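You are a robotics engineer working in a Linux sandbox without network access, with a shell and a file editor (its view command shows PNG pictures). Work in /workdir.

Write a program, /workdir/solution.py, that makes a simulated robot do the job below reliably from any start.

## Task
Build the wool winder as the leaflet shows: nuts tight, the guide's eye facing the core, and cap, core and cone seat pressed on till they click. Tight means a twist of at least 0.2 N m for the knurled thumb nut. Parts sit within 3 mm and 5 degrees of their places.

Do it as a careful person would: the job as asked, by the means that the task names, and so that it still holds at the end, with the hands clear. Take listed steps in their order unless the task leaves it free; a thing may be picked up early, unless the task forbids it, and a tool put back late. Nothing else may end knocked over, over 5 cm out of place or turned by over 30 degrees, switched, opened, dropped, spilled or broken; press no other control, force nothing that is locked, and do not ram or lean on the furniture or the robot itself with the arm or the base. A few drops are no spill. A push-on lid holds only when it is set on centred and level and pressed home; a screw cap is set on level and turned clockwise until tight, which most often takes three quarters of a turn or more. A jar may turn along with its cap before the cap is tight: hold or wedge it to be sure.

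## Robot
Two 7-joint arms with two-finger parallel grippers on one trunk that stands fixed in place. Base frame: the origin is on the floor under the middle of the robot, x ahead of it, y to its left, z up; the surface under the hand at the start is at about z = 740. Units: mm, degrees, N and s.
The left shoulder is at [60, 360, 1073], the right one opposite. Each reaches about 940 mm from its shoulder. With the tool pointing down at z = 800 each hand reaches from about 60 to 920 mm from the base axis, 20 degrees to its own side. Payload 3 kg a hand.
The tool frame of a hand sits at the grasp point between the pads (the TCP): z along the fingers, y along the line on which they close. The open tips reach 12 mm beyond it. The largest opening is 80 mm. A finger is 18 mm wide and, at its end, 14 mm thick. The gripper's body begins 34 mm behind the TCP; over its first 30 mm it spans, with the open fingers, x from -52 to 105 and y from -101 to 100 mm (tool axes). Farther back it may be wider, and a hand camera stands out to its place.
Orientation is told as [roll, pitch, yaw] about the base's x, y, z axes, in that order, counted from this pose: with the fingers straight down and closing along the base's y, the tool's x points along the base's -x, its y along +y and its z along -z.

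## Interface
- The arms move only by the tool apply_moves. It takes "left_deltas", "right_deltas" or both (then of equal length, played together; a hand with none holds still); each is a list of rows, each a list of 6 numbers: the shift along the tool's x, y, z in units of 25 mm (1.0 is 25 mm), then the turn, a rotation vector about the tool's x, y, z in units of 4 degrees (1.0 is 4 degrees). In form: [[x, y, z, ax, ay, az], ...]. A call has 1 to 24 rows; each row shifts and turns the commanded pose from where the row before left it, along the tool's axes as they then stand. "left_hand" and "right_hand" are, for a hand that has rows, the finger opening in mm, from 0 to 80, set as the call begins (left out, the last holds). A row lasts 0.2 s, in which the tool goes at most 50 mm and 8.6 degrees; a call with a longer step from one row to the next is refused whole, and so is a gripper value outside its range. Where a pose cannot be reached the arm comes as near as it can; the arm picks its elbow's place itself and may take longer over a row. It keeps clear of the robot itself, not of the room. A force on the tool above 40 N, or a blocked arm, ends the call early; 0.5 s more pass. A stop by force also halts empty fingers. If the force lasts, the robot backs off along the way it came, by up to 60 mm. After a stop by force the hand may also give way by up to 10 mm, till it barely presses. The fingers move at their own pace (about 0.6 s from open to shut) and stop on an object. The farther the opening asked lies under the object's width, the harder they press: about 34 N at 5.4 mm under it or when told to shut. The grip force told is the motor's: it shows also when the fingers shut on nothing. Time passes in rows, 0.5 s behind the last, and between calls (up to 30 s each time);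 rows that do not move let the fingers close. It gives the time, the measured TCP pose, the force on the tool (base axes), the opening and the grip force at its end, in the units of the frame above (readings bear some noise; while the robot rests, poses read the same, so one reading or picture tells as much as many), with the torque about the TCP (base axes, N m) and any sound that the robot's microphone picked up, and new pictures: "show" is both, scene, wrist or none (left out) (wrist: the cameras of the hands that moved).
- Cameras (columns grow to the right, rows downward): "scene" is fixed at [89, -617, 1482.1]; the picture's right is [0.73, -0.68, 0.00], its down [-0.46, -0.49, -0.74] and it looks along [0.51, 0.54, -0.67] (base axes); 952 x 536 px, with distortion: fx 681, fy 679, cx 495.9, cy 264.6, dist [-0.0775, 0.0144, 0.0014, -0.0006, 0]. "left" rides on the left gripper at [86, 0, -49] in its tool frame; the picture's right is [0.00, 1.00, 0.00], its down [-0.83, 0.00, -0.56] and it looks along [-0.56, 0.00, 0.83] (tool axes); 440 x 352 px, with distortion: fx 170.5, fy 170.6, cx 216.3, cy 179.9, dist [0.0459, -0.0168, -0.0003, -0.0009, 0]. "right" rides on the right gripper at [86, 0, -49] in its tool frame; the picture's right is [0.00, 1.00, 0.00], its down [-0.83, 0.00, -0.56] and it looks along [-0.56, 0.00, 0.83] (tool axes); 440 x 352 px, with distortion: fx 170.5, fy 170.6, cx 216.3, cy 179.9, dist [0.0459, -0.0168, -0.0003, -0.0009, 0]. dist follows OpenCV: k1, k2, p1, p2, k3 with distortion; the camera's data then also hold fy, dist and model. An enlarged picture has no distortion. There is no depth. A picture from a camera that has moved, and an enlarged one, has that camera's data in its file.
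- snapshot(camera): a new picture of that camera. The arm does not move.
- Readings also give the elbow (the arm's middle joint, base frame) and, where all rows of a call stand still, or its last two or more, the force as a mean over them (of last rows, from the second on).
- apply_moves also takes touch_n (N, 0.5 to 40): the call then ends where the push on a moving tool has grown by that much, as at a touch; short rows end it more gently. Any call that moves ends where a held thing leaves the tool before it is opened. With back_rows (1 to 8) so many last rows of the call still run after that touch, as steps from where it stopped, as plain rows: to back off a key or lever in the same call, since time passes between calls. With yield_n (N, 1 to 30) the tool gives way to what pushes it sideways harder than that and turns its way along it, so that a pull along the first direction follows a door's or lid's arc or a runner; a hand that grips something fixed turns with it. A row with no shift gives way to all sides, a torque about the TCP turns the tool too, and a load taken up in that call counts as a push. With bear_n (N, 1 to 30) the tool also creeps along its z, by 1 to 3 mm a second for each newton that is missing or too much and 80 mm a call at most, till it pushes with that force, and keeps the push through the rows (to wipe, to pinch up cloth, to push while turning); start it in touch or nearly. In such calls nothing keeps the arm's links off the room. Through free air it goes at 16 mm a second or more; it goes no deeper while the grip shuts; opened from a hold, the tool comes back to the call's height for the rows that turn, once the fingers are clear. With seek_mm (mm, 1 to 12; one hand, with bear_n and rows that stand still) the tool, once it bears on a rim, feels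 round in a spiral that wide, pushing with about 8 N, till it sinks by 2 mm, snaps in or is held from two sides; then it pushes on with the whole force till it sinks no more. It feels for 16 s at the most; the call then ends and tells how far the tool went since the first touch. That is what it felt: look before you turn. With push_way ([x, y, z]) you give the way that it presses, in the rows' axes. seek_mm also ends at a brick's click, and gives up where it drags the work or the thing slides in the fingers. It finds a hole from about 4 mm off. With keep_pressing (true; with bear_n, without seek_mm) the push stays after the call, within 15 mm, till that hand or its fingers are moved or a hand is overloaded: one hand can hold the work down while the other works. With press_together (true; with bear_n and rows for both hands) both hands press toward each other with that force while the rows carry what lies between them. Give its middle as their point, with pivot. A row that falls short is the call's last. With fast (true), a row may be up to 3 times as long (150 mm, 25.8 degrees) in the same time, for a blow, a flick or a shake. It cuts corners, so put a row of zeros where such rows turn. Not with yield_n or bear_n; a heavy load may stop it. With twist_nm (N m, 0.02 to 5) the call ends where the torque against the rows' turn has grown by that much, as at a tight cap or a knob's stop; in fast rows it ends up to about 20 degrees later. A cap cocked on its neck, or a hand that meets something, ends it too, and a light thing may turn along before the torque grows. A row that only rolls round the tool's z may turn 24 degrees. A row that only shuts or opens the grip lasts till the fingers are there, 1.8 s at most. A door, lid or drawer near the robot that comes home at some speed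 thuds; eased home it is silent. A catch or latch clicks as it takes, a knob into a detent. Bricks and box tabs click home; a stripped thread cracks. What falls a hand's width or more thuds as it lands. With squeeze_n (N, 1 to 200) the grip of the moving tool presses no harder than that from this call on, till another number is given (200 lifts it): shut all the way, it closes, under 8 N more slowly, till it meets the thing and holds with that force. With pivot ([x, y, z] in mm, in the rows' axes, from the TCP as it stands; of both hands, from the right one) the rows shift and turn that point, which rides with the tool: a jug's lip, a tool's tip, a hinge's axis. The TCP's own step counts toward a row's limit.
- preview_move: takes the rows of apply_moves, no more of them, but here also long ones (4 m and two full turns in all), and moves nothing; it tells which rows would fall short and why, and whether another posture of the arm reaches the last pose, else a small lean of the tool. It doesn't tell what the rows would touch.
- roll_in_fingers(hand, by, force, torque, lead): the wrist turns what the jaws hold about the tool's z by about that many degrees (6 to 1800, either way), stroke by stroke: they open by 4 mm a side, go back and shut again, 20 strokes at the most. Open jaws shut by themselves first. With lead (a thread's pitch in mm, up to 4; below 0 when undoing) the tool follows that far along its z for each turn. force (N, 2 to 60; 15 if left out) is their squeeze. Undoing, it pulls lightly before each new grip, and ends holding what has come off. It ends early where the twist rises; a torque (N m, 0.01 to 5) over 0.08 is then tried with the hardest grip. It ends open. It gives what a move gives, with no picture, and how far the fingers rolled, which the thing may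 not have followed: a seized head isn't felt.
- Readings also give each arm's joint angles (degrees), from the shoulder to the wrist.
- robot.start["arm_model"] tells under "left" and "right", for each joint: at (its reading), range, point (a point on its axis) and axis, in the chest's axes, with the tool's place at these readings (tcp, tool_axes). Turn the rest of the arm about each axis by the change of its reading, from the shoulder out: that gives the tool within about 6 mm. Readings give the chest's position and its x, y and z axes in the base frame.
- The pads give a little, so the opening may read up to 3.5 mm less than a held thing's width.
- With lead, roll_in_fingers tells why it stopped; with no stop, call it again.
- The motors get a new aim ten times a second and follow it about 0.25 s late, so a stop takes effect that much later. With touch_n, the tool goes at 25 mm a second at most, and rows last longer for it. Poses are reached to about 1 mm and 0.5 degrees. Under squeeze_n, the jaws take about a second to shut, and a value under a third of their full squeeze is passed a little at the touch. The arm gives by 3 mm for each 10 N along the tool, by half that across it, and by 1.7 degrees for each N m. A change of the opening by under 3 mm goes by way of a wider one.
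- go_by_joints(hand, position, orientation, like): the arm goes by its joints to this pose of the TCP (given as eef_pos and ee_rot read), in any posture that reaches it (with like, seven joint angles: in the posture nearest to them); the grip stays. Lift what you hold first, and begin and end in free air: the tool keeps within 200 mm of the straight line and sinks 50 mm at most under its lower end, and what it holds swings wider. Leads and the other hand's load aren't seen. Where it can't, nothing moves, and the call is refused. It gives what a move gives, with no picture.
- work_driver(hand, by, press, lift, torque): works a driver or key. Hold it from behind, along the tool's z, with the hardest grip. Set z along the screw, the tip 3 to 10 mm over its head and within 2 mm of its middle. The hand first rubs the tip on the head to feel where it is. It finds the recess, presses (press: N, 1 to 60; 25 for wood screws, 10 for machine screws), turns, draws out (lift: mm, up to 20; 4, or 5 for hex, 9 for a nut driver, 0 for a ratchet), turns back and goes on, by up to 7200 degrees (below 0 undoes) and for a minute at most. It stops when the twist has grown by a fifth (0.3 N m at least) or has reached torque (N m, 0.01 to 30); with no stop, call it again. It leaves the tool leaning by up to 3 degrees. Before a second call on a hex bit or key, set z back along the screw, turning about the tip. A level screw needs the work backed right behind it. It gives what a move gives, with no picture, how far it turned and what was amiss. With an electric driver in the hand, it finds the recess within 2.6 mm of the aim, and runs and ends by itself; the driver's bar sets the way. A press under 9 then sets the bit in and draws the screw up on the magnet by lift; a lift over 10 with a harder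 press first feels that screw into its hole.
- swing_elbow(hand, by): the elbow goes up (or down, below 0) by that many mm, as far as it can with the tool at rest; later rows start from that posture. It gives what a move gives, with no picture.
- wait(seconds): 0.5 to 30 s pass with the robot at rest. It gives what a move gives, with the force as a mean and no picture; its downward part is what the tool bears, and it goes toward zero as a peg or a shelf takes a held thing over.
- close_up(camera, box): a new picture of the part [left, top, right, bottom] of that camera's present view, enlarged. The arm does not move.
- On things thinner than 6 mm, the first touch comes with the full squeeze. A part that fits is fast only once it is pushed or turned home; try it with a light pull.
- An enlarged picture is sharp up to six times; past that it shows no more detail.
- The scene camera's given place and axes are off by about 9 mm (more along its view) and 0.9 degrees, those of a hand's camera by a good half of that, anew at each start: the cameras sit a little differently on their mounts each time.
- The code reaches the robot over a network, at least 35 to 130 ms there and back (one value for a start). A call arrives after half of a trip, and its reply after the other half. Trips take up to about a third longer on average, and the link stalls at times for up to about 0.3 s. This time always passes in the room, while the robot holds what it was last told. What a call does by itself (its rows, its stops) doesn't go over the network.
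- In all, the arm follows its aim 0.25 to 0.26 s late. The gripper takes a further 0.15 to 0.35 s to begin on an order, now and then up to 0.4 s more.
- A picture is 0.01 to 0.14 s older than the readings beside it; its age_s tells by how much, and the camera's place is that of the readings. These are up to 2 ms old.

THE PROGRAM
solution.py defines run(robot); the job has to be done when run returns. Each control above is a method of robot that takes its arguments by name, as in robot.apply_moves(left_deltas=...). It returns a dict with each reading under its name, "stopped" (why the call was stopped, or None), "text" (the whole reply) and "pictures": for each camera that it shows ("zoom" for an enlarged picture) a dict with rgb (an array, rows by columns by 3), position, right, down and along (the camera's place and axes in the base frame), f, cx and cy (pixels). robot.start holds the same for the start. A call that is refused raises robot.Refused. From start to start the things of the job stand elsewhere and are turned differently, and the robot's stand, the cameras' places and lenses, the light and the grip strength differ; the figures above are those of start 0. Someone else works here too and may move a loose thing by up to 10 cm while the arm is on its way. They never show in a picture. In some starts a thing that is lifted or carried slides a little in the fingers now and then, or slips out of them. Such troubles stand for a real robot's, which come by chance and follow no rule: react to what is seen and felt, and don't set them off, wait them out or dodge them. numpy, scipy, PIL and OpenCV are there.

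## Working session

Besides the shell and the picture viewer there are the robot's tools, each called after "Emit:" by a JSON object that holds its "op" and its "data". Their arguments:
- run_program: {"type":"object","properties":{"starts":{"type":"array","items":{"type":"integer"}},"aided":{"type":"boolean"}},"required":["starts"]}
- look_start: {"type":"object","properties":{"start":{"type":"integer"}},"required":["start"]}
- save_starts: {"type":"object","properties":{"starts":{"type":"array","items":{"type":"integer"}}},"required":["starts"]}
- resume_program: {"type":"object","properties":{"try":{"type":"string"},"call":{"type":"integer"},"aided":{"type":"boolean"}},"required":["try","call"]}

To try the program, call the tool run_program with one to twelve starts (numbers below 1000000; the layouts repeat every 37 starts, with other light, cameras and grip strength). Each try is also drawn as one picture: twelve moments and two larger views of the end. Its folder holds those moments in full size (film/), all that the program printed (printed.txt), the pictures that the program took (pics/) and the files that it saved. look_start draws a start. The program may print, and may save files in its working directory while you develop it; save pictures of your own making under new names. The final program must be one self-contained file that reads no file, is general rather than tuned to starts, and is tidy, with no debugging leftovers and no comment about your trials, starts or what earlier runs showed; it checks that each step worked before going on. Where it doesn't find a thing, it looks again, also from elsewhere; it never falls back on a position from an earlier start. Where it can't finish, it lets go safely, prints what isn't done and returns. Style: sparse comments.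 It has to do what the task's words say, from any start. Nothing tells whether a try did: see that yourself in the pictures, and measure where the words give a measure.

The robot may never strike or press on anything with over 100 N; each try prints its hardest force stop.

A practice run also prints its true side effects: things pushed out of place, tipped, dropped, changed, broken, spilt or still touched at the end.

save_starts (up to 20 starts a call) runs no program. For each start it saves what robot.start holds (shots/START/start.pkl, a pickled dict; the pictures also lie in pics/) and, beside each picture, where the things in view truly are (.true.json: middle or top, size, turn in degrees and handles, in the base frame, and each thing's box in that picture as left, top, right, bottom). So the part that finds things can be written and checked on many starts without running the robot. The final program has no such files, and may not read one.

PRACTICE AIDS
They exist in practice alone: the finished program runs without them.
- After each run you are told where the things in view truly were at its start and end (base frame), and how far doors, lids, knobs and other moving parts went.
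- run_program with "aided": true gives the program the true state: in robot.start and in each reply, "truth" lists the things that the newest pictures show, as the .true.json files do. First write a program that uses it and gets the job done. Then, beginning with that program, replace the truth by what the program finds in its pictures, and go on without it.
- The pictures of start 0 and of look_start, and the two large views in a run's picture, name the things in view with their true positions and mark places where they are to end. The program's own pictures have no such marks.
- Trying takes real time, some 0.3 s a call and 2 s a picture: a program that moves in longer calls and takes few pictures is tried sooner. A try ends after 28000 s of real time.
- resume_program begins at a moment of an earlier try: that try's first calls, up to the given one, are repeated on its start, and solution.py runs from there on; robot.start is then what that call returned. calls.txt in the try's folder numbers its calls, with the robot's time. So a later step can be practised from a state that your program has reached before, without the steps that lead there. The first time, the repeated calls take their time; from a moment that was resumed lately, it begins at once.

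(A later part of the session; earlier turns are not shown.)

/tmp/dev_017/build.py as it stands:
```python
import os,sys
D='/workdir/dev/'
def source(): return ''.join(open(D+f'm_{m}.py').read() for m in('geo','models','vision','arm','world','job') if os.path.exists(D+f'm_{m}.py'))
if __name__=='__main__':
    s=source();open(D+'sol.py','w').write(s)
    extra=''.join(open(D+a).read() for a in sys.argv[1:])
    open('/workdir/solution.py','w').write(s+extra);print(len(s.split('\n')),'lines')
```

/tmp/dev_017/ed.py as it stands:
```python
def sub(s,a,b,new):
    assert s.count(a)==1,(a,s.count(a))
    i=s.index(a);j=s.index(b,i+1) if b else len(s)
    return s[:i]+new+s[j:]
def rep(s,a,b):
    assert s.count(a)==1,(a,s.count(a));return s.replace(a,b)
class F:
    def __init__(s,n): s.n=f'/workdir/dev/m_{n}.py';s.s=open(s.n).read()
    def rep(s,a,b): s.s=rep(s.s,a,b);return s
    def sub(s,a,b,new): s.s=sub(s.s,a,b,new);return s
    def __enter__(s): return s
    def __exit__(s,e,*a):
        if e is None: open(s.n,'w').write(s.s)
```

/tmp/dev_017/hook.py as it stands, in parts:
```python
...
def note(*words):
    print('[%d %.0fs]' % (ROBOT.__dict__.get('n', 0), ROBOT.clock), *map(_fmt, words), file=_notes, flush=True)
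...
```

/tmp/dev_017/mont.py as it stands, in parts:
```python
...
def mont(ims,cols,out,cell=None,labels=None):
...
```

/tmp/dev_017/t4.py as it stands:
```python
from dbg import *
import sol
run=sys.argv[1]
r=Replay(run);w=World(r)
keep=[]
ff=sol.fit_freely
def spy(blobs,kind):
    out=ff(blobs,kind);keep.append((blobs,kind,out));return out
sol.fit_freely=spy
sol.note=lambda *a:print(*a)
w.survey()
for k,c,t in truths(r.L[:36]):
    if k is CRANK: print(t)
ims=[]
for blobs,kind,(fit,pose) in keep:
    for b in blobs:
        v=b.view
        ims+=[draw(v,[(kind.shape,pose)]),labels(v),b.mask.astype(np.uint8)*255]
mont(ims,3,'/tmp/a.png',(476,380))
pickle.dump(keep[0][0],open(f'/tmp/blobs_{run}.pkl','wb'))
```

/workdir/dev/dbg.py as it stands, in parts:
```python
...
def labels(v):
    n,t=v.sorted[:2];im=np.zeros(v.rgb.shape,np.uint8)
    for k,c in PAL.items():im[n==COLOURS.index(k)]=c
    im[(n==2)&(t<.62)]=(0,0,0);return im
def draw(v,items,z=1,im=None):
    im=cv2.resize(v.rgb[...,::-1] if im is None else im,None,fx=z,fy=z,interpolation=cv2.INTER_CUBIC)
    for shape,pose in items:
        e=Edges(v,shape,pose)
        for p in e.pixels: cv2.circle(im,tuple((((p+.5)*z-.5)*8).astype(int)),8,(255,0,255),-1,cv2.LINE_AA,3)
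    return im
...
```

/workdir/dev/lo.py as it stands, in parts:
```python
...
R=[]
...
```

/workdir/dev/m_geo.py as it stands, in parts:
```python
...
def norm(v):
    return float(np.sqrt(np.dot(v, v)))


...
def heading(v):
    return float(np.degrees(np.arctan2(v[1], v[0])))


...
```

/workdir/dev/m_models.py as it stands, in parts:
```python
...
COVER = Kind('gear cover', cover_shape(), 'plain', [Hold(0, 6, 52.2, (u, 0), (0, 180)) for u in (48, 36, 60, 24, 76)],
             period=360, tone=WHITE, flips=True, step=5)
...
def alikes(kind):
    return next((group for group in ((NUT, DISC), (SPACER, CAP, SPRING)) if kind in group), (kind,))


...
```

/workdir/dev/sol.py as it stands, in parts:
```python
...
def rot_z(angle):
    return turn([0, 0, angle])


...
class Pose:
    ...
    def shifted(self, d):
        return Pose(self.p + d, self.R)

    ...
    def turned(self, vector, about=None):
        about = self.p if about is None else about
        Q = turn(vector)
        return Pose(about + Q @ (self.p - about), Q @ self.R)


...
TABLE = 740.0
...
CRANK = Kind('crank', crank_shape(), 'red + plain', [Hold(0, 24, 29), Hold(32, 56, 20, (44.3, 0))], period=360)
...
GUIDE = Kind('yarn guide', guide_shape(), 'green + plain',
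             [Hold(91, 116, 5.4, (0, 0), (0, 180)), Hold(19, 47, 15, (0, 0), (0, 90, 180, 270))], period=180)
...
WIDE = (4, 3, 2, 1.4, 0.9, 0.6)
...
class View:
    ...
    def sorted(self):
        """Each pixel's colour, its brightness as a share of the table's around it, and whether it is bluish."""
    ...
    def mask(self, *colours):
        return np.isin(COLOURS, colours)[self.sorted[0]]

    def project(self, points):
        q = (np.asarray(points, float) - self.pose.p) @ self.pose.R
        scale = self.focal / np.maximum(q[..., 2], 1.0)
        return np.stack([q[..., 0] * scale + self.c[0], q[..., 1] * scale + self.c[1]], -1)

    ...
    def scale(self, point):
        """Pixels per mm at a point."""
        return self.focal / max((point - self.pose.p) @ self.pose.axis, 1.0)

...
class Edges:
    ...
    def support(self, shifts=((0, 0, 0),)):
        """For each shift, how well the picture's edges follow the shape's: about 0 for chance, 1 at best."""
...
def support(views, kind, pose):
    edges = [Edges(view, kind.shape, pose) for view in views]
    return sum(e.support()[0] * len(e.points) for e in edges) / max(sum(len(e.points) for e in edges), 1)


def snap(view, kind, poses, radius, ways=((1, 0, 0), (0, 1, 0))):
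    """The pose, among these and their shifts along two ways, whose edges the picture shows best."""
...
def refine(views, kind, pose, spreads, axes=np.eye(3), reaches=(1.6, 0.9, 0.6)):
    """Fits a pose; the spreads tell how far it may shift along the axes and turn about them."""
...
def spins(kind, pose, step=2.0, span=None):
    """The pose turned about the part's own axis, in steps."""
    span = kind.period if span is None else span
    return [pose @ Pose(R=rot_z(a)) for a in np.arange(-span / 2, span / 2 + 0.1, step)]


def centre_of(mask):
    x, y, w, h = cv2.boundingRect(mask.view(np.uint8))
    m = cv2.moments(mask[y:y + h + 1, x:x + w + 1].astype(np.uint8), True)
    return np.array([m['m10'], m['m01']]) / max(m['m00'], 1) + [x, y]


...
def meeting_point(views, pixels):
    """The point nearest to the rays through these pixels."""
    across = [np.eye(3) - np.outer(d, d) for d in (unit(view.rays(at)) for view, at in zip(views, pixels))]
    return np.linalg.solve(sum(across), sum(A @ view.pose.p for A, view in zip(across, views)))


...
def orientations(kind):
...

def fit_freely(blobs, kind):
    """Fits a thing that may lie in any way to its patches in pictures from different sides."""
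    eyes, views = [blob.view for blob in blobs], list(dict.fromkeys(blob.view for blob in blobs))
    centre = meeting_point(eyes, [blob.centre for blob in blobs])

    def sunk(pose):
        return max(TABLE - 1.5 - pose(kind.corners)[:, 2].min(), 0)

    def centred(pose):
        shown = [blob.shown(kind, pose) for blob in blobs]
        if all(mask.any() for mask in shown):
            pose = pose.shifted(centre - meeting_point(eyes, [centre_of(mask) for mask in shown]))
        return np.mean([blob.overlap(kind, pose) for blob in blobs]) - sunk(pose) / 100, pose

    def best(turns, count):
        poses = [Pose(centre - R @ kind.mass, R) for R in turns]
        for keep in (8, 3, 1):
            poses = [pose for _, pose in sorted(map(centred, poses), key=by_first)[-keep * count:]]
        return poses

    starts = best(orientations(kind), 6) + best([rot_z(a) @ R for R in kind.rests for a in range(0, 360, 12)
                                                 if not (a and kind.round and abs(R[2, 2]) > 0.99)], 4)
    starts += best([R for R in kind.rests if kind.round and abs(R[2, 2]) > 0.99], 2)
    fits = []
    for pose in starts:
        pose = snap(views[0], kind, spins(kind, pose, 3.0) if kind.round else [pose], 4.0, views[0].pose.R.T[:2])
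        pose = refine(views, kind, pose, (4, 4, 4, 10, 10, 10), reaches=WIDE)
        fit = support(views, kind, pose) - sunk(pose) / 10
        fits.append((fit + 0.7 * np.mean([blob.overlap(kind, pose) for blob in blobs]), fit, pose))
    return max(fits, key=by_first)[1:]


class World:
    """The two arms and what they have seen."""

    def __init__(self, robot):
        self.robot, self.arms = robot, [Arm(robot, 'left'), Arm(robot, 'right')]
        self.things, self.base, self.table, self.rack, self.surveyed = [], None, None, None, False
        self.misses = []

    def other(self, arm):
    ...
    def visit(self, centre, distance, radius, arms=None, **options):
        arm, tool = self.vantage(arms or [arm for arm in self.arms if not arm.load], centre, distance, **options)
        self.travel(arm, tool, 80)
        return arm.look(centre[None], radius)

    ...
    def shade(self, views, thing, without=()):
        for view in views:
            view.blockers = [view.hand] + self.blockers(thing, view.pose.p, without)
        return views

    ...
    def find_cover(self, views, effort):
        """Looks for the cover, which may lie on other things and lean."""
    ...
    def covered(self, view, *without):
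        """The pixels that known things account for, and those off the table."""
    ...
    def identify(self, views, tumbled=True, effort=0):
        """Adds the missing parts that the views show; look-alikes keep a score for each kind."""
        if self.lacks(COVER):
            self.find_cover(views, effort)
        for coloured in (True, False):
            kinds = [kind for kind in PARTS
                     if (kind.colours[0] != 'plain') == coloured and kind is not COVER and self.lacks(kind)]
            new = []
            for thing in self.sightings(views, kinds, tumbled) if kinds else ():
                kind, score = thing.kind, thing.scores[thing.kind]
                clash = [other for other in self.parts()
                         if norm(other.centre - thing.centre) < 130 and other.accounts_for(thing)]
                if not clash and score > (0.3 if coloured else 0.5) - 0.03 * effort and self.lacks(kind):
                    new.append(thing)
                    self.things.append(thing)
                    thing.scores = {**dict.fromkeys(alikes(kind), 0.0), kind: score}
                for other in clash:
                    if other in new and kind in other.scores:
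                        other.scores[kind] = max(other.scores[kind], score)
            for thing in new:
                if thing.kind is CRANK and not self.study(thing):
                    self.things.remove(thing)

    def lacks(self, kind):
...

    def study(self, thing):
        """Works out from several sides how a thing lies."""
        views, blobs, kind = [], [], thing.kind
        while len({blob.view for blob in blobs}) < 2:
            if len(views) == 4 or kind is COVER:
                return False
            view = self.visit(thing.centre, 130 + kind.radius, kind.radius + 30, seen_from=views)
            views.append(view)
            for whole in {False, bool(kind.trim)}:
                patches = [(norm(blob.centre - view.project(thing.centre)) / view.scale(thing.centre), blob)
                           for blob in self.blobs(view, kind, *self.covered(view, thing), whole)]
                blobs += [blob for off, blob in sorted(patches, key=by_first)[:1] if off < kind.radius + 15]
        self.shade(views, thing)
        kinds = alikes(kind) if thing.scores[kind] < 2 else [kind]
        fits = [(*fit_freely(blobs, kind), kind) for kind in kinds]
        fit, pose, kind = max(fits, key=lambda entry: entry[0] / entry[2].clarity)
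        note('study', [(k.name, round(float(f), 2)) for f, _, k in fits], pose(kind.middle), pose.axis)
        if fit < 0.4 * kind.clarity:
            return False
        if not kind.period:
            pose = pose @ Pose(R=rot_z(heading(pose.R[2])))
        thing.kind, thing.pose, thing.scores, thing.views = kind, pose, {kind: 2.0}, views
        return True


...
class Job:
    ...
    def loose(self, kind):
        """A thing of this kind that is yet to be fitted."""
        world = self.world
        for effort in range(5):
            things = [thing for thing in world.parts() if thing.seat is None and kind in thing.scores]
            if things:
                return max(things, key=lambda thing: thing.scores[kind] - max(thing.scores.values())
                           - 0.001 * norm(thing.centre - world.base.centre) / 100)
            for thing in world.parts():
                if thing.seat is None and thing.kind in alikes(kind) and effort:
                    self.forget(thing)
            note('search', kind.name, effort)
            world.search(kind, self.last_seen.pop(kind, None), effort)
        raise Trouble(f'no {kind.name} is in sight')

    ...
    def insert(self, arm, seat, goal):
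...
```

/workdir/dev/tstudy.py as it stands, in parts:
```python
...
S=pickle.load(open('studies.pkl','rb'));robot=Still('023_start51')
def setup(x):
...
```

```bash
cd /workdir/dev; grep -E "guide|crank" st_old.txt; echo; grep -c BAD st_old.txt; grep BAD st_old.txt | grep -vE "guide|crank"; cat t4.py | head -40; cat srch.py; cat mont.py
```

```text
0 017_start0 35 crank tilt 23 fit 0.71 err 0.8 dtilt 0  6.0s 
1 017_start12 37 crank tilt 23 fit 0.82 err 0.2 dtilt 0  8.1s 
3 017_start14 35 crank tilt 23 fit 0.75 err 0.8 dtilt 0  7.1s 
4 017_start3 36 crank tilt 17 fit 0.68 err 1.7 dtilt 0  5.6s 
5 018_start1 35 crank tilt 23 fit 0.77 err 1.6 dtilt 0  5.6s 
10 018_start2 35 crank tilt 23 fit 0.78 err 0.5 dtilt 1  5.9s 
18 018_start4 35 crank tilt 23 fit 0.78 err 1.2 dtilt 0  5.5s 
21 018_start4 334 crank tilt 23 fit 0.77 err 0.6 dtilt 0  5.9s 
22 018_start5 35 crank tilt 23 fit 0.78 err 0.7 dtilt 0  6.2s 
25 018_start5 300 crank tilt 88 fit 0.71 err 1.3 dtilt 0  5.5s 
26 018_start5 312 crank tilt 88 fit 0.73 err 0.8 dtilt 0  5.6s 
27 018_start5 325 crank tilt 88 fit 0.74 err 0.8 dtilt 0  5.6s 
28 018_start5 338 crank tilt 88 fit 0.74 err 0.8 dtilt 0  5.8s 
29 018_start5 351 crank tilt 88 fit 0.74 err 1.0 dtilt 0  7.1s 
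30 018_start5 364 crank tilt 88 fit 0.75 err 0.5 dtilt 0  5.9s 
31 018_start5 395 crank tilt 23 fit 0.73 err 1.1 dtilt 0  5.8s 
36 018_start5 734 yarn guide tilt 86 fit 0.25 err 6.3 dtilt 8  5.4s BAD
37 018_start5 741 yarn guide tilt 86 fit 0.59 err 0.6 dtilt 0  5.4s 
38 019_start10 36 crank tilt 23 fit 0.74 err 0.7 dtilt 1  6.3s 
41 019_start11 36 crank tilt 23 fit 0.65 err 0.6 dtilt 0  5.8s 
44 019_start38 35 crank tilt 23 fit 0.73 err 0.9 dtilt 0  5.5s 
46 019_start49 37 crank tilt 23 fit 0.81 err 0.2 dtilt 0  5.4s 
48 019_start6 35 crank tilt 23 fit 0.79 err 1.1 dtilt 0  5.4s 
49 019_start7 35 crank tilt 75 fit 0.72 err 1.1 dtilt 1  5.6s 
50 019_start8 35 crank tilt 88 fit 0.20 err 11.6 dtilt 49  5.8s BAD
51 019_start8 347 crank tilt 88 fit 0.76 err 0.7 dtilt 1  5.8s 
52 019_start8 365 crank tilt 88 fit 0.77 err 0.8 dtilt 1  5.9s 
53 019_start8 383 crank tilt 88 fit 0.77 err 0.9 dtilt 1  5.4s 
54 019_start8 447 crank tilt 23 fit 0.70 err 0.8 dtilt 0  6.2s 
55 019_start9 35 crank tilt 23 fit 0.74 err 1.1 dtilt 0  6.2s 
56 021_start7 35 crank tilt 75 fit 0.72 err 0.5 dtilt 1  5.7s 
57 021_start8 35 crank tilt 88 fit 0.21 err 6.7 dtilt 5  5.8s BAD
58 022_start10 36 crank tilt 23 fit 0.73 err 0.8 dtilt 1  6.0s 
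59 022_start13 35 crank tilt 23 fit 0.78 err 0.9 dtilt 0  6.1s 
60 022_start15 35 crank tilt 23 fit 0.79 err 0.6 dtilt 1  6.0s 
61 022_start16 35 crank tilt 23 fit 0.78 err 0.4 dtilt 0  6.0s 
62 022_start17 35 crank tilt 23 fit 0.82 err 1.0 dtilt 0  5.8s 
63 022_start18 35 crank tilt 23 fit 0.72 err 0.9 dtilt 0  6.0s 
66 022_start19 35 crank tilt 23 fit 0.73 err 1.8 dtilt 0  6.3s 
67 022_start38 35 crank tilt 23 fit 0.71 err 1.2 dtilt 1  6.3s 
69 022_start6 35 crank tilt 23 fit 0.79 err 0.5 dtilt 0  5.7s 
71 022_start7 35 crank tilt 75 fit 0.75 err 1.0 dtilt 1  6.1s 
72 022_start7 300 crank tilt 23 fit 0.62 err 0.7 dtilt 0  6.7s 
73 023_start15 35 crank tilt 23 fit 0.79 err 0.5 dtilt 0  6.5s 
74 023_start37 35 crank tilt 23 fit 0.71 err 1.2 dtilt 0  6.0s 
75 023_start39 35 crank tilt 23 fit 0.75 err 1.3 dtilt 0  6.8s 
76 023_start39 321 crank tilt 23 fit 0.76 err 1.2 dtilt 0  6.9s 
77 023_start40 36 crank tilt 17 fit 0.71 err 0.7 dtilt 1  6.5s 
78 023_start40 639 yarn guide tilt 96 fit 0.40 err 51.7 dtilt 11  4.5s BAD
79 023_start40 668 yarn guide tilt 96 fit 0.25 err 52.5 dtilt 4  4.4s BAD
80 023_start40 690 yarn guide tilt 96 fit 0.36 err 52.0 dtilt 11  4.5s BAD
81 023_start40 713 yarn guide tilt 96 fit 0.30 err 51.7 dtilt 6  4.5s BAD
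82 023_start41 35 crank tilt 23 fit 0.81 err 0.7 dtilt 0  5.9s 
84 023_start42 35 crank tilt 23 fit 0.80 err 0.8 dtilt 0  6.4s 
85 023_start44 35 crank tilt 75 fit 0.73 err 0.9 dtilt 1  6.0s 
86 023_start44 300 crank tilt 23 fit 0.69 err 1.4 dtilt 0  6.0s 
87 023_start45 35 crank tilt 88 fit 0.24 err 5.8 dtilt 4  5.8s BAD
88 023_start45 306 crank tilt 88 fit 0.72 err 1.2 dtilt 1  5.7s 
89 023_start45 324 crank tilt 88 fit 0.72 err 1.4 dtilt 2  5.8s 
90 023_start45 342 crank tilt 88 fit 0.74 err 1.9 dtilt 1  5.8s 
91 023_start50 35 crank tilt 23 fit 0.77 err 0.8 dtilt 0  7.1s 
92 023_start51 35 crank tilt 23 fit 0.74 err 0.9 dtilt 0  7.5s 
96 023_start52 35 crank tilt 23 fit 0.81 err 1.1 dtilt 1  7.9s 
97 023_start52 300 crank tilt 23 fit 0.80 err 1.0 dtilt 0  8.4s 
98 023_start52 651 yarn guide tilt 86 fit 0.10 err 27.1 dtilt 12  5.4s BAD
99 023_start52 745 yarn guide tilt 86 fit 0.38 err 2.4 dtilt 7  6.6s BAD
100 023_start52 769 yarn guide tilt 86 fit 0.31 err 3.3 dtilt 5  6.0s BAD
101 023_start52 793 yarn guide tilt 86 fit 0.35 err 2.6 dtilt 5  6.6s BAD
102 023_start86 37 crank tilt 23 fit 0.78 err 1.2 dtilt 1  8.7s 

17
6 018_start1 313 axle cap tilt 0 fit 0.68 err 2.5 dtilt 178  1.0s BAD
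13 018_start2 312 thumb nut tilt 180 fit 0.35 err 5.7 dtilt 145  1.1s BAD
23 018_start5 119 spacer tilt 0 fit 0.23 err 5.4 dtilt 88  0.8s BAD
40 019_start10 428 thumb nut tilt 0 fit 0.49 err 6.3 dtilt 5  1.1s BAD
47 019_start49 376 tension spring tilt 0 fit 0.73 err 1.5 dtilt 9  0.9s BAD
from dbg import *
j=job_at('022_start15',396)
w=j.world;t=w.parts(SPRING)[0]
def show(m):
    if not m: return print(None)
    tool=t.pose@m.grip.inv;print(m.arm.side,m.grip.inv.p,'lean',lean_of(tool.R),'head',heading(tool.axis),m.arm.posture(tool.p,tool.R))
spots=j.free_spots(t)
t0=time.time();show(j.plan(t,j.seats[14],w.arms));print(time.time()-t0)
j.put_aside=lambda o:print('aside',o.kind.name,o.centre)
print(j.make_room(t),time.time()-t0)
show(j.fetch(t,w.arms,spots,w.parts(GUIDE)))
g=w.parts(GUIDE)[0];g.hinders=t;m=j.plan(g,None,w.arms);print(m.arm.side,m.grip.inv.p,m.goal.p,m.goal.axis,m.width)
"srch.py run state kindname pic pic..: sightings in these pictures"
from dbg import *
def view_at(j,L,i):
    a=j.world.arms[L[i][1]['camera']=='right'];m=i
    while L[m][0] not in('apply_moves','go_by_joints'):m-=1
    load,a.load=a.load,None;a.read(L[m][2]);a.load=load
    return View(opened(L[i][2])['pictures']['zoom'],a.camera,(fingers(round(a.width)),a.pose))
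if __name__=='__main__':
    run,n=sys.argv[1],int(sys.argv[2]);j=job_at(run,n);w=j.world;L=calls(run)
    kinds=[k for k in PARTS if w.lacks(k)];print([k.name for k in kinds])
    V=[view_at(j,L,int(i)) for i in sys.argv[3:]]
    for vs in (V[:1],V):
        t0=time.time()
        for t in w.sightings(vs,kinds,True)[:7]: print(len(vs),t.kind.name,t.centre,t.pose.axis,np.round(t.scores[t.kind],2),'overlap %.2f'%t.blob.overlap(t.kind,t.pose),[o.kind.name for o in w.parts() if o.accounts_for(t)])
        print(round(time.time()-t0,1),'s')
import sys,pickle,cv2,numpy as np
def mont(ims,cols,out,cell=None,labels=None):
    if cell is None: cell=(max(i.shape[1] for i in ims),max(i.shape[0] for i in ims))
    W,H=cell;rows=(len(ims)+cols-1)//cols
    M=np.zeros((rows*H,cols*W,3),np.uint8)
    for k,im in enumerate(ims):
        if im.ndim==2: im=np.dstack([im]*3)
        s=min(W/im.shape[1],H/im.shape[0])
        if abs(s-1)>1e-3: im=cv2.resize(im,(min(W,int(im.shape[1]*s)),min(H,int(im.shape[0]*s))),interpolation=cv2.INTER_AREA if s<1 else cv2.INTER_CUBIC)
        y,x=k//cols*H,k%cols*W;M[y:y+im.shape[0],x:x+im.shape[1]]=im
        if labels: cv2.putText(M,str(labels[k]),(x+3,y+14),0,.5,(0,255,255),1)
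    cv2.imwrite(out,M)
if __name__=='__main__':
    L=pickle.load(open(sys.argv[1],'rb'))
    a,b=(int(sys.argv[2]),int(sys.argv[3])) if len(sys.argv)>3 else (0,len(L))
    L=L[a:b]
    for e in L: print(e['tag'],e['pic']['rgb'].shape,e['pic']['f'],e.get('box'))
    mont([e['pic']['rgb'][...,::-1] for e in L],int(sys.argv[4]) if len(sys.argv)>4 else 4,'/tmp/a.png',(476,380),[f"{a+i} {e['tag']}" for i,e in enumerate(L)])
```

```bash
cd /workdir/dev; export OMP_NUM_THREADS=1 OPENBLAS_NUM_THREADS=1
cat > /tmp/e.py <<'EOF'
import sys; sys.path.insert(0,'/workdir/dev')
from ed import F
with F('world') as f:
    f.sub('def fit_freely(blobs, kind):','class World:','''def fit_freely(blobs, kind):
    """Fits a thing that may lie in any way to its patches in pictures from different sides."""
    eyes, views = [blob.view for blob in blobs], list(dict.fromkeys(blob.view for blob in blobs))
    centre = meeting_point(eyes, [blob.centre for blob in blobs])

    def sunk(pose):
        return max(TABLE - 1.5 - pose(kind.corners)[:, 2].min(), 0)

    def overlap(pose):
        return np.mean([blob.overlap(kind, pose) for blob in blobs]) - sunk(pose) / 100

    def centred(pose):
        shown = [blob.shown(kind, pose) for blob in blobs]
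        if all(mask.any() for mask in shown):
            pose = pose.shifted(centre - meeting_point(eyes, [centre_of(mask) for mask in shown]))
        return overlap(pose), pose

    def best(turns, count):
        poses = [Pose(centre - R @ kind.mass, R) for R in turns]
        for keep in (8, 3, 1):
            poses = [pose for _, pose in sorted(map(centred, poses), key=by_first)[-keep * count:]]
        return poses

    def climbed(pose):
        top = overlap(pose)
        for step, way in itertools.product((4, 3, 3, 2, 1.5, 1), np.r_[np.eye(6), -np.eye(6)]):
            trial = pose.turned(2 * step * pose.R @ way[3:], pose(kind.mass)).shifted(step * way[:3])
            top, pose = max((top, pose), (overlap(trial), trial), key=by_first)
        return pose

    def fitted(pose):
        pose = snap(views[0], kind, spins(kind, pose, 3.0) if kind.round else [pose], 4.0, views[0].pose.R.T[:2])
        pose = refine(views, kind, pose, (4, 4, 4, 10, 10, 10), reaches=WIDE)
        fit = support(views, kind, pose) - sunk(pose) / 10
        return fit + 0.7 * overlap(pose), fit, pose

    starts = best(orientations(kind), 6) + best([rot_z(a) @ R for R in kind.rests for a in range(0, 360, 12)
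                                                 if not (a and kind.round and abs(R[2, 2]) > 0.99)], 4)
    starts += best([R for R in kind.rests if kind.round and abs(R[2, 2]) > 0.99], 2)
    found = max(map(fitted, starts), key=by_first)
    if found[1] < 0.6 * kind.clarity:
        found = max(found, *(fitted(climbed(pose)) for pose in starts), key=by_first)
    for _ in range(2 * (kind is GUIDE)):
        pose = found[2]
        twins = [pose.turned(pose.R[:, 0] * a, pose(GUIDE.mass)) @ Pose(R=rot_z(b)) for a in (0, 180) for b in (0, 90)]
        found = max(found, *map(fitted, twins), *(fitted(climbed(twin)) for twin in twins), key=by_first)
    return found[1:]


''')
EOF
python /tmp/e.py; python build.py hook.py; python - <<'EOF'
from sol import *
print(GUIDE.mass, GUIDE.middle, CRANK.mass)
EOF
sed -i 's/    if len(sys.argv)>1 and not any(a in x\[.truth.\]\[.name.\] for a in sys.argv\[1:\]):continue/    if len(sys.argv)>1 and not any(a==str(i) or a in x["truth"]["name"] for a in sys.argv[1:]):continue/' tstudy.py
(python tstudy.py guide > /tmp/g.txt &  python tstudy.py 50 57 87 6 13 23 40 47 > /tmp/c.txt; wait); cat /tmp/g.txt /tmp/c.txt
```

```text
2224 lines
[-4.59146371e-17  1.14083154e-17  3.85563400e+01] [ 0.    0.   58.39] [ 1.87110198e+01 -4.95617494e-17  2.29221803e+01]
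36 018_start5 734 yarn guide tilt 86 fit 0.61 err 1.4 dtilt 1  8.5s 
37 018_start5 741 yarn guide tilt 86 fit 0.60 err 0.3 dtilt 0  8.5s 
78 023_start40 639 yarn guide tilt 96 fit 0.67 err 1.3 dtilt 0  8.9s 
79 023_start40 668 yarn guide tilt 96 fit 0.42 err 5.2 dtilt 5  8.6s BAD
80 023_start40 690 yarn guide tilt 96 fit 0.64 err 2.1 dtilt 0  8.9s 
81 023_start40 713 yarn guide tilt 96 fit 0.58 err 1.0 dtilt 2  8.8s 
98 023_start52 651 yarn guide tilt 86 fit 0.31 err 9.5 dtilt 6  6.8s BAD
99 023_start52 745 yarn guide tilt 86 fit 0.68 err 1.8 dtilt 0  8.3s 
100 023_start52 769 yarn guide tilt 86 fit 0.60 err 1.5 dtilt 0  8.4s 
101 023_start52 793 yarn guide tilt 86 fit 0.63 err 1.6 dtilt 0  8.4s 
6 018_start1 313 axle cap tilt 0 fit 0.68 err 2.5 dtilt 178  1.1s BAD
13 018_start2 312 thumb nut tilt 180 fit 0.43 err 3.4 dtilt 149  2.5s BAD
23 018_start5 119 spacer tilt 0 fit 0.78 err 0.6 dtilt 0  1.7s 
40 019_start10 428 thumb nut tilt 0 fit 0.49 err 6.3 dtilt 5  2.5s BAD
47 019_start49 376 tension spring tilt 0 fit 0.73 err 1.5 dtilt 9  1.0s BAD
50 019_start8 35 crank tilt 88 fit 0.75 err 0.5 dtilt 1  7.3s 
57 021_start8 35 crank tilt 88 fit 0.76 err 0.6 dtilt 1  7.5s 
87 023_start45 35 crank tilt 88 fit 0.73 err 1.3 dtilt 1  7.5s 
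```

```bash
cd /workdir/dev; export OMP_NUM_THREADS=1 OPENBLAS_NUM_THREADS=1
cat > vs.py <<'EOF'
from tstudy import *
ims=[]
for i in map(int,sys.argv[1:]):
    kind,c,V,blobs=setup(S[i]);fit,pose=fit_freely(blobs,kind);print(i,fit,pose(kind.middle),c,pose.axis,[(V.index(b.view),b.area,round(b.overlap(kind,pose),2)) for b in blobs])
    for v in V:
        ims.append(draw(v,[(kind.shape,pose)]))
        im=labels(v)//3
        for b in blobs:
            if b.view is v: im[b.mask]+=80
        ims.append(im)
mont(ims,4,'/tmp/a.png',(480,384))
EOF
python vs.py 79 98 13
```

```text
79 0.4157386 [551.78 204.28 765.89] [550. 207. 770.] [-0.03  0.98 -0.2 ] [(0, np.int64(1340), np.float64(0.47)), (0, np.int64(1649), np.float64(0.53)), (1, np.int64(1623), np.float64(0.42)), (1, np.int64(2191), np.float64(0.39))]
98 0.31329688 [494.49 -66.33 760.32] [495. -68. 751.] [ 0.91  0.42 -0.03] [(0, np.int64(400), np.float64(0.1)), (1, np.int64(1589), np.float64(0.51)), (1, np.int64(3716), np.float64(0.57))]
13 0.426416 [810.44  56.43 749.81] [808.  58. 748.] [ 0.33 -0.4   0.86] [(0, np.int64(5534), np.float64(0.76)), (1, np.int64(738), np.float64(0.07))]
```

View /tmp/a.png

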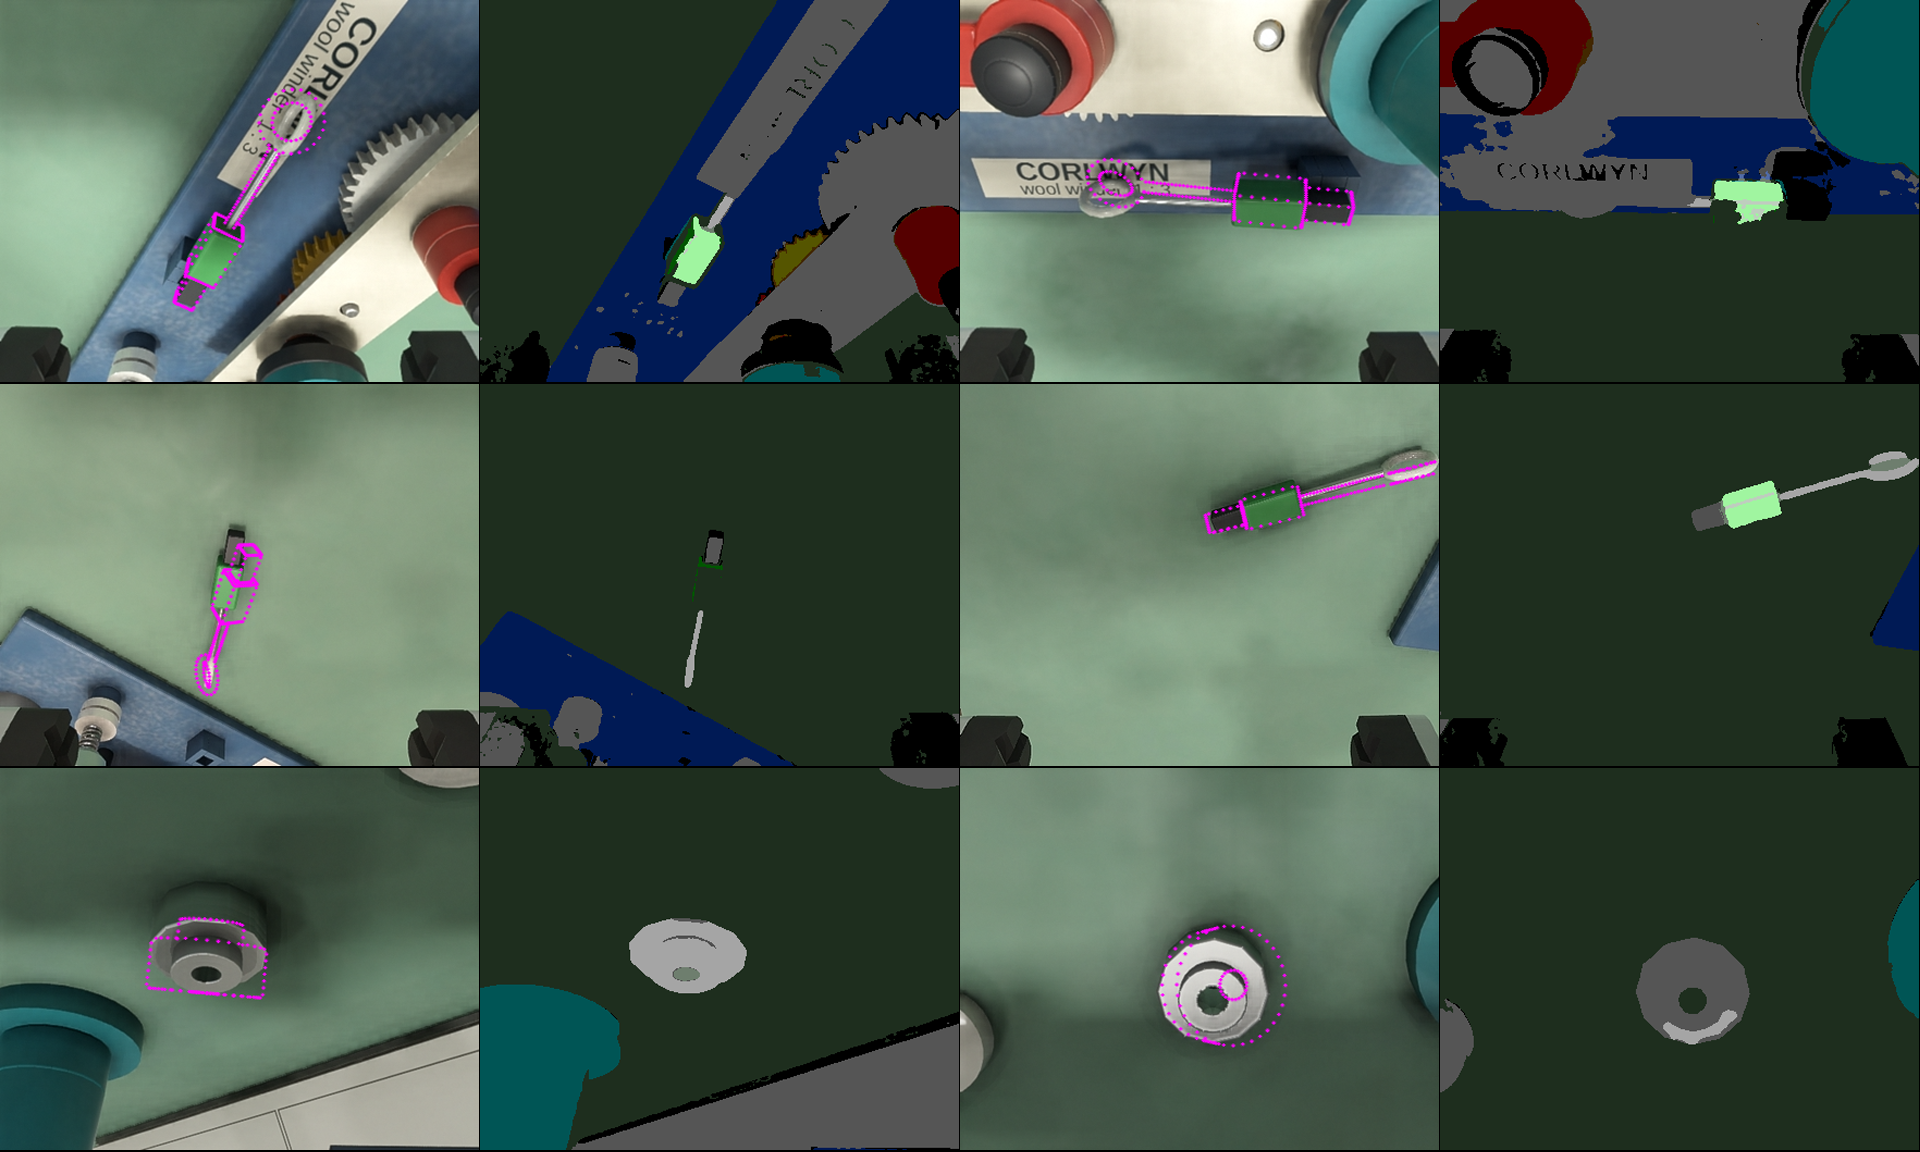

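```bash
cd /workdir/dev; export OMP_NUM_THREADS=1 OPENBLAS_NUM_THREADS=1
cat > /tmp/e.py <<'EOF'
import sys; sys.path.insert(0,'/workdir/dev')
from ed import F
with F('world') as f:
    f.sub('    def study(self, thing):',None,'''    def patches(self, view, thing):
        """The patch that a thing makes in a picture, without and with its trim."""
        found, kind = [], thing.kind
        for whole in {False, bool(kind.trim)}:
            blobs = [(norm(blob.centre - view.project(thing.centre)) / view.scale(thing.centre), blob)
                     for blob in self.blobs(view, kind, *self.covered(view, thing), whole)]
            found += [blob for off, blob in sorted(blobs, key=by_first)[:1] if off < kind.radius + 15]
        return found

    def study(self, thing):
        """Works out from several sides how a thing lies."""
        views, last, fits = [], [], [(0.0, None, None, None)]
        kinds = alikes(thing.kind) if thing.scores[thing.kind] < 2 else [thing.kind]
        while thing.kind is not COVER and len(views) < 4 and max(fits, key=by_first)[0] < 0.52:
            views.append(self.visit(thing.centre, 130 + thing.kind.radius, thing.kind.radius + 30, seen_from=views))
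            blobs = self.patches(self.shade(views, thing)[-1], thing)
            for kind in kinds if blobs and last else ():
                fit, pose = fit_freely(last + blobs, kind)
                fits.append((fit / kind.clarity, pose, kind, [last[0].view, views[-1]]))
            last = blobs or last
        fit, pose, kind, views = max(fits, key=by_first)
        note('study', [(k.name, round(float(f), 2)) for f, _, k, _ in fits[1:]], pose and pose(kind.middle), pose and pose.axis)
        if fit < 0.42:
            return False
        if not kind.period:
            pose = pose @ Pose(R=rot_z(heading(pose.R[2])))
        thing.kind, thing.pose, thing.scores, thing.views = kind, pose, {kind: 2.0}, views
        return True
''')
    f.rep('''            self.find_cover(views, effort)
        for coloured''','''            self.find_cover(views, effort)
        unclear = []
        for coloured''')
    f.rep('''            for thing in new:
                if thing.kind is CRANK and not self.study(thing):
                    self.things.remove(thing)
''','''            unclear += [thing for thing in new if thing.kind is CRANK and not self.study(thing)]
        self.things = [thing for thing in self.things if thing not in unclear]
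''')
with F('job') as f:
    f.rep('''                if thing.seat is None and thing.kind in alikes(kind) and effort:
''','''                unsure = effort > 1 and thing.scores[thing.kind] < 2 and thing.kind not in (COVER, GUIDE)
                if thing.seat is None and (unsure or effort and thing.kind in alikes(kind)):
''')
EOF
python /tmp/e.py; python build.py hook.py; grep -n "yarn guide" ../runs/023_start40/notes.txt | head; awk '/== fit yarn guide/{p=1} p{print; if(++n>22) exit}' ../runs/023_start40/notes.txt | cut -c1-260; cat show.py; cat lo2.py
```

```text
2230 lines
246:[581 1003s] == fit yarn guide
247:[583 1008s] examine yarn guide ((yarn guide 0.63)) [-1.73  1.98  0.01]
248:[583 1008s] grasp right yarn guide tcp in part [  0.   0. 113.] lean 0.0 roll (636.57 16.16) q7 17.0
268:[610 1169s]   verify yarn guide 0.15 [-0.85  1.34  0.13] turn -2.48
269:[612 1172s]   verify yarn guide 0.3 [-1.72 -0.11 -0.23] turn 0.37
270:[615 1180s]   verify yarn guide 0.0 [ 0.92 -0.01  0.08] turn 9.91
271:[617 1184s]   verify yarn guide 0.03 [-0.56  1.27 -0.  ] turn 4.85
272:[617 1184s] TROUBLE Trouble('the yarn guide is not on its seat') ((left [556.3 154.3 895.5] None) (right [ 425.6 -479.5 1026.8] None))
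273:[617 1184s] == fit yarn guide
274:[617 1184s] search yarn guide 0
[581 1003s] == fit yarn guide
[583 1008s] examine yarn guide ((yarn guide 0.63)) [-1.73  1.98  0.01]
[583 1008s] grasp right yarn guide tcp in part [  0.   0. 113.] lean 0.0 roll (636.57 16.16) q7 17.0
[586 1012s]   shut 4.5 error [ 0.18  0.89 -0.04] force [-0.3 -1.  -0.8]
[588 1017s]   load (0.57 0.61) [0.85 0.52 2.98] [ 0.12 -0.03  0.09]
[588 1017s]   base shift True [ 0.11  0.04 -0.  ]
[592 1021s]   lowered 17.23 force [0.3 0.1 0.6] off [-0.3  -0.41]
[593 1038s]   sought 14.92 force [0.2 0.6 8.3] off [0.89 0.51] clock: 1038.2
[594 1039s]   lowered 15.04 force [ 0.5 -0.5  0.4] off [ 0.18 -1.  ]
[595 1056s]   sought 12.73 force [ 0.4 -0.1  8.4] off [ 0.91 -0.91] clock: 1056.5
[596 1058s]   lowered 12.63 force [ 0.  -0.2  1.7] off [ 1.   -0.71]
[597 1075s]   sought 10.72 force [-0.5  0.2  9.1] off [ 0.49 -0.5 ] clock: 1074.8
[598 1076s]   lowered 10.83 force [1.1 1.1 2.2] off [ 0.09 -0.9 ]
[599 1093s]   sought 8.93 force [-0.5 -0.1  8.5] off [-0.59 -1.32] clock: 1093.0
[600 1094s]   lowered 9.14 force [-1.2  0.1  2. ] off [-0.2  -1.22]
[601 1111s]   sought 7.13 force [0.1 1.6 8.6] off [ 0.09 -0.5 ] clock: 1111.3
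[602 1112s]   lowered 7.32 force [-1.4  0.9  2.1] off [ 0.69 -1.4 ]
[603 1130s]   sought 5.33 force [-0.2  1.4  6. ] off [ 0.99 -2.51] clock: 1129.6
[604 1131s]   lowered 5.43 force [ 0.3 -0.7  1.7] off [ 0.6  -4.01]
[605 1148s]   sought 3.53 force [ 0.4 -0.1  7.2] off [ 2.1 -3. ] clock: 1147.8
[606 1149s]   lowered 3.33 force [-1.3  0.   1.1] off [ 1.   -4.41]
[607 1166s]   sought 1.03 force [-0.3  0.4  7.1] off [ 1.3  -4.01] clock: 1166.1
[610 1169s]   verify yarn guide 0.15 [-0.85  1.34  0.13] turn -2.48
"show.py run a b side [truth word]"
from dbg import *
run,a,b,s=sys.argv[1],int(sys.argv[2]),int(sys.argv[3]),sys.argv[4];word=sys.argv[5] if len(sys.argv)>5 else None
L=calls(run)
for i in range(a,b+1):
    n,k,r=L[i]
    if n=='close_up':print(i,'pic');continue
    ex=[x[:170] for x in r['text'].split('\n') if any(w in x for w in('reach','stopped','short','heard','on the row','seek','felt','sank'))]
    kk={x.replace('_deltas',''):(len(y) if 'deltas' in x else y) for x,y in k.items() if x not in('like','orientation')}
    if n=='preview_move':print(i,'preview',kk,ex);continue
    p=np.array(r[s+'_eef_pos'])
    t=sorted([t for t in r.get('truth') or [] if word and word in t['name']],key=lambda t:norm(p-t['centre']))[:1]
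    print(i,kk,p,r[s+'_ee_rot'],'w',r[s+'_gripper_width'],'q',np.array(r[s+'_joint angles']).astype(int),[(x['centre'],x['tilt']) for x in t],ex)
from lo import *
import collections
K={k.name:k for k in PARTS}
def view_of(x):
    cam=Camera();vars(cam).update(x['cam']);p=x['pic']['zoom'];p={**p,'rgb':cv2.imdecode(p['rgb'],1)}
    return View(p,cam,(fingers(round(x['width'])),Pose(*x['tool'])))
def old(view,kind,pose):
    tool=view.hand[1];fits=[]
    for poses, radius in (([pose], 2.5), ([pose.turned(tool.R[:, 1] * a, tool.p) for a in range(-24, 25, 4)], 9.0)):
        start = snap(view, kind, poses, radius, tool.R.T[::2])
        found = refine([view], kind, start, (2, 0.25, 0.8, 0.3, 1.2, 1.5 if kind.round else 0.7), tool.R)
        toll = len(fits) * (0.06 + 0.005 * norm(turn_of(found.R @ pose.R.T)))
        fits.append((support([view], kind, found) - toll, found))
    fit, found = max(fits, key=by_first)
    return (found if fit>0.3*kind.clarity else pose),fit
def new(view,kind,pose,sx=0.6,r0=1.2):
    tool=view.hand[1];fits=[]
    for tilt, radius in ((0, r0), (24, 9.0), (44,16.0)):
        poses=[pose.turned(tool.R[:, 1] * a, tool.p) for a in range(-tilt, tilt+1, 4)]
        start = snap(view, kind, poses, radius, tool.R.T[::2])
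        found = refine([view], kind, start, (sx, 0.25, 0.8, 0.3, 1.2, 1.5 if kind.round else 0.7), tool.R)
        toll = bool(tilt) * (0.06 + 0.005 * min(norm(turn_of(found.R @ pose.R.T)),20))
        fits.append((support([view], kind, found) - toll, found))
        fit, found = max(fits, key=by_first)
        if tilt and fit>0.3*kind.clarity: return found,fit
    return pose,fit
if __name__=='__main__':
  V={'old':old,'new.6':new,'new.3':lambda *a:new(*a,sx=.3),'new.3r.6':lambda *a:new(*a,sx=.3,r0=.6)}
  E=collections.defaultdict(list)
  for x in R:
    if not x['truth']: continue
    kind=K[x['kind']];v=view_of(x);tool,prior=Pose(*x['tool']),Pose(*x['prior']);c=np.array(x['truth'][0]['centre'])
    if kind in(CRANK,):continue
    e0=(prior(kind.middle)-c)@tool.R
    if norm(e0)<3: E[kind.name,'prior'].append(e0)
    for nm,f in V.items():
        p,fit=f(v,kind,prior);e=(p(kind.middle)-c)@tool.R
        if norm(e0)<3: E[kind.name,nm].append(e)
        else: print(x['run'],x['n'],kind.name,nm,e0.round(1),e.round(1),round(fit,2),(turn_of(p.R@prior.R.T)@tool.R).round(0),x['truth'][0].get('tilt'))
  for k in K:
    if E[k,'prior']: print('%-14s'%k,len(E[k,'prior']),' | '.join('%s x %+.1f±%.1f z %+.1f±%.1f'%(n,*[f(np.array(E[k,n])[:,i]) for i in(0,2) for f in(np.mean,np.std)]) for n in['prior',*V]))
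```

```bash
cd /workdir/dev; cat lo.py; grep -h -A7 "== fit yarn guide" ../runs/02[23]*/notes.txt | grep -E "load|lowered|grasp" | cut -c1-150 | head -70
```

```text
from dbg import *
R=[]
for f in sorted(glob.glob('loads_022*.pkl')):
    for x in pickle.load(open(f,'rb')): x['run']=f[15:-4];R.append(x)
if __name__=='__main__':
  print(R[0]['truth'])
  for x in sorted(R,key=lambda x:x['kind']):
    if not x['truth']: continue
    kind=_KINDS[x['kind']] if '_KINDS' in globals() else {k.name:k for k in PARTS}[x['kind']]
    tool,prior,post=(Pose(*x[k]) for k in('tool','prior','post'));c=np.array(x['truth'][0]['centre'])
    a,b=(prior(kind.middle)-c)@tool.R,(post(kind.middle)-c)@tool.R
    if abs(b[:2]).max()>1.3 or abs(a[[0,2]]).max()>2.5 or kind in(SPRING,GUIDE): print(x['run'],x['n'],x['kind'],'prior',a.round(1),'post',b.round(1),'turn',(turn_of(post.R@prior.R.T)@tool.R).round(1))
[542 952s] grasp right yarn guide tcp in part [  0.   0. 113.] lean 0.0 roll (618.86 -8.12) q7 -1.8
[548 962s]   load (0.64 0.56) [-0.5   0.48  0.11] [0.09 0.91 0.1 ]
[552 967s]   lowered -0.22 force [-0.3  0.7  3.4] off [1.29 0.34]
[551 897s] grasp right yarn guide tcp in part [  0.   0. 113.] lean 0.0 roll (643.13 -13.39) q7 -10.0
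[557 907s]   load (0.59 0.52) [-0.79  0.59  0.38] [0.18 0.44 0.13]
[561 912s]   lowered -0.55 force [ 0.1 -0.6  5.4] off [-0.77  0.26]
[507 839s] grasp right yarn guide tcp in part [  0.   0. 113.] lean 0.0 roll (580.7 13.77) q7 14.2
[513 848s]   load (0.67 0.6) [-2.09  0.4   0.47] [ 0.1   1.08 -0.03]
[517 853s]   lowered -0.22 force [ 0.4 -0.3  0.2] off [-1.01 -0.  ]
[532 851s] grasp right yarn guide tcp in part [  0.   0. 113.] lean 0.0 roll (541.73 14.03) q7 11.0
[537 859s]   load (0.55 0.5) [-0.66 -0.02 -0.77] [ 0.02  0.45 -0.11]
[540 863s]   lowered 0.93 force [ 0.3 -1.   0.2] off [ 0.43 -0.06]
[600 1023s] grasp right yarn guide tcp in part [  0.   0. 113.] lean 0.0 roll (647.32 -5.5) q7 -4.7
[605 1032s]   load (0.37 0.35) [-0.99  0.26  1.96] [0.01 0.83 0.04]
[609 1037s]   lowered 16.03 force [-0.7  0.2  0.4] off [-0.11  0.86]
[524 879s] grasp right yarn guide tcp in part [  0.   0. 113.] lean 0.0 roll (620.9 0.49) q7 4.5
[529 888s]   load (0.66 0.6) [-0.68  0.59 -0.48] [0.18 0.04 0.03]
[533 892s]   lowered 0.55 force [-0.2 -1.6  2.2] off [ 0.59 -0.02]
[553 971s] grasp right yarn guide tcp in part [  0.   0. 113.] lean 0.0 roll (298.14 -8.53) q7 -11.5
[558 979s]   load (0.63 0.55) [-0.52 -0.52  1.28] [ 0.06  0.59 -0.21]
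[561 983s]   lowered -0.96 force [ 0.2 -0.3  3.2] off [-0.11  0.71]
[544 912s] grasp right yarn guide tcp in part [  0.   0. 113.] lean 0.0 roll (660.16 -5.75) q7 -1.3
[549 921s]   load (0.67 0.6) [-0.5   0.27 -1.45] [0.04 0.4  0.  ]
[553 926s]   lowered 1.4 force [-0.7 -0.1  1. ] off [-0.19  0.19]
[562 985s] grasp right yarn guide tcp in part [  0.   0. 113.] lean 0.0 roll (594.16 -4.03) q7 -14.6
[567 994s]   load (0.33 0.32) [-1.86  0.1   1.62] [0.08 0.92 0.01]
[569 997s]   lowered -1.43 force [-0.4  0.6 -0.3] off [ 0.05 -0.18]
[595 980s] grasp right yarn guide tcp in part [  0.   0. 113.] lean 0.0 roll (374.54 2.83) q7 6.5
[600 986s]   load (0.6 0.51) [-0.67  0.58 -0.23] [ 0.25  0.46 -0.07]
[604 991s]   lowered 0.18 force [-0.2 -2.5  2. ] off [-0.27  0.2 ]
[575 941s] grasp right yarn guide tcp in part [  0.   0. 113.] lean 0.0 roll (611.11 4.47) q7 -16.4
[580 950s]   load (0.66 0.6) [-0.01  0.73 -0.03] [-0.01  0.7   0.01]
[583 954s]   lowered 0.29 force [-0.1 -0.5  0.6] off [-0.51 -0.28]
[587 1030s] grasp right yarn guide tcp in part [  0.   0. 113.] lean 0.0 roll (683.78 11.73) q7 11.0
[593 1040s]   load (0.59 0.55) [-0.04  0.41  0.35] [-0.05  0.95 -0.01]
[596 1045s]   lowered -0.13 force [ 0.9 -0.9 -0.5] off [ 0.23 -0.05]
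[583 1008s] grasp right yarn guide tcp in part [  0.   0. 113.] lean 0.0 roll (636.57 16.16) q7 17.0
[588 1017s]   load (0.57 0.61) [0.85 0.52 2.98] [ 0.12 -0.03  0.09]
[592 1021s]   lowered 17.23 force [0.3 0.1 0.6] off [-0.3  -0.41]
[537 910s] grasp right yarn guide tcp in part [  0.   0. 113.] lean 0.0 roll (567.72 13.73) q7 11.4
[542 918s]   load (0.64 0.39) [-0.68 -0.53 -0.36] [ 0.2   0.46 -0.29]
[546 924s]   lowered 0.33 force [ 1.1 -0.1  0.1] off [1.3  0.25]
[566 1023s] grasp right yarn guide tcp in part [  0.   0. 113.] lean 0.0 roll (526.23 -2.07) q7 -2.2
[571 1032s]   load (0.65 0.53) [ 0.62 -0.66 -0.1 ] [-0.05  0.72 -0.18]
[574 1037s]   lowered 0.07 force [-0.3  0.8  5.5] off [ 0.97 -0.86]
[563 952s] grasp right yarn guide tcp in part [  0.   0. 113.] lean 0.0 roll (594.99 -5.58) q7 -8.3
[568 961s]   load (0.63 0.59) [-0.17  0.83 -0.4 ] [-0.22  1.06  0.25]
[572 965s]   lowered 0.27 force [-0.9  0.   3.9] off [ 0.03 -0.24]
[559 987s] grasp right yarn guide tcp in part [  0.   0. 113.] lean 0.0 roll (644.54 -13.73) q7 -11.9
[564 996s]   load (0.64 0.58) [ 0.62 -0.25 -0.25] [ 0.2   0.55 -0.11]
[568 1001s]   lowered 0.33 force [-0.1 -1.2  1.1] off [0.93 0.81]
[563 985s] grasp right yarn guide tcp in part [  0.   0. 113.] lean 0.0 roll (594.34 0.0) q7 -1.2
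[568 993s]   load (0.64 0.62) [-0.67  0.23  0.04] [-0.31  0.7   0.18]
[572 999s]   lowered 0.23 force [-0.8  0.2  0.4] off [ 0.97 -0.18]
```

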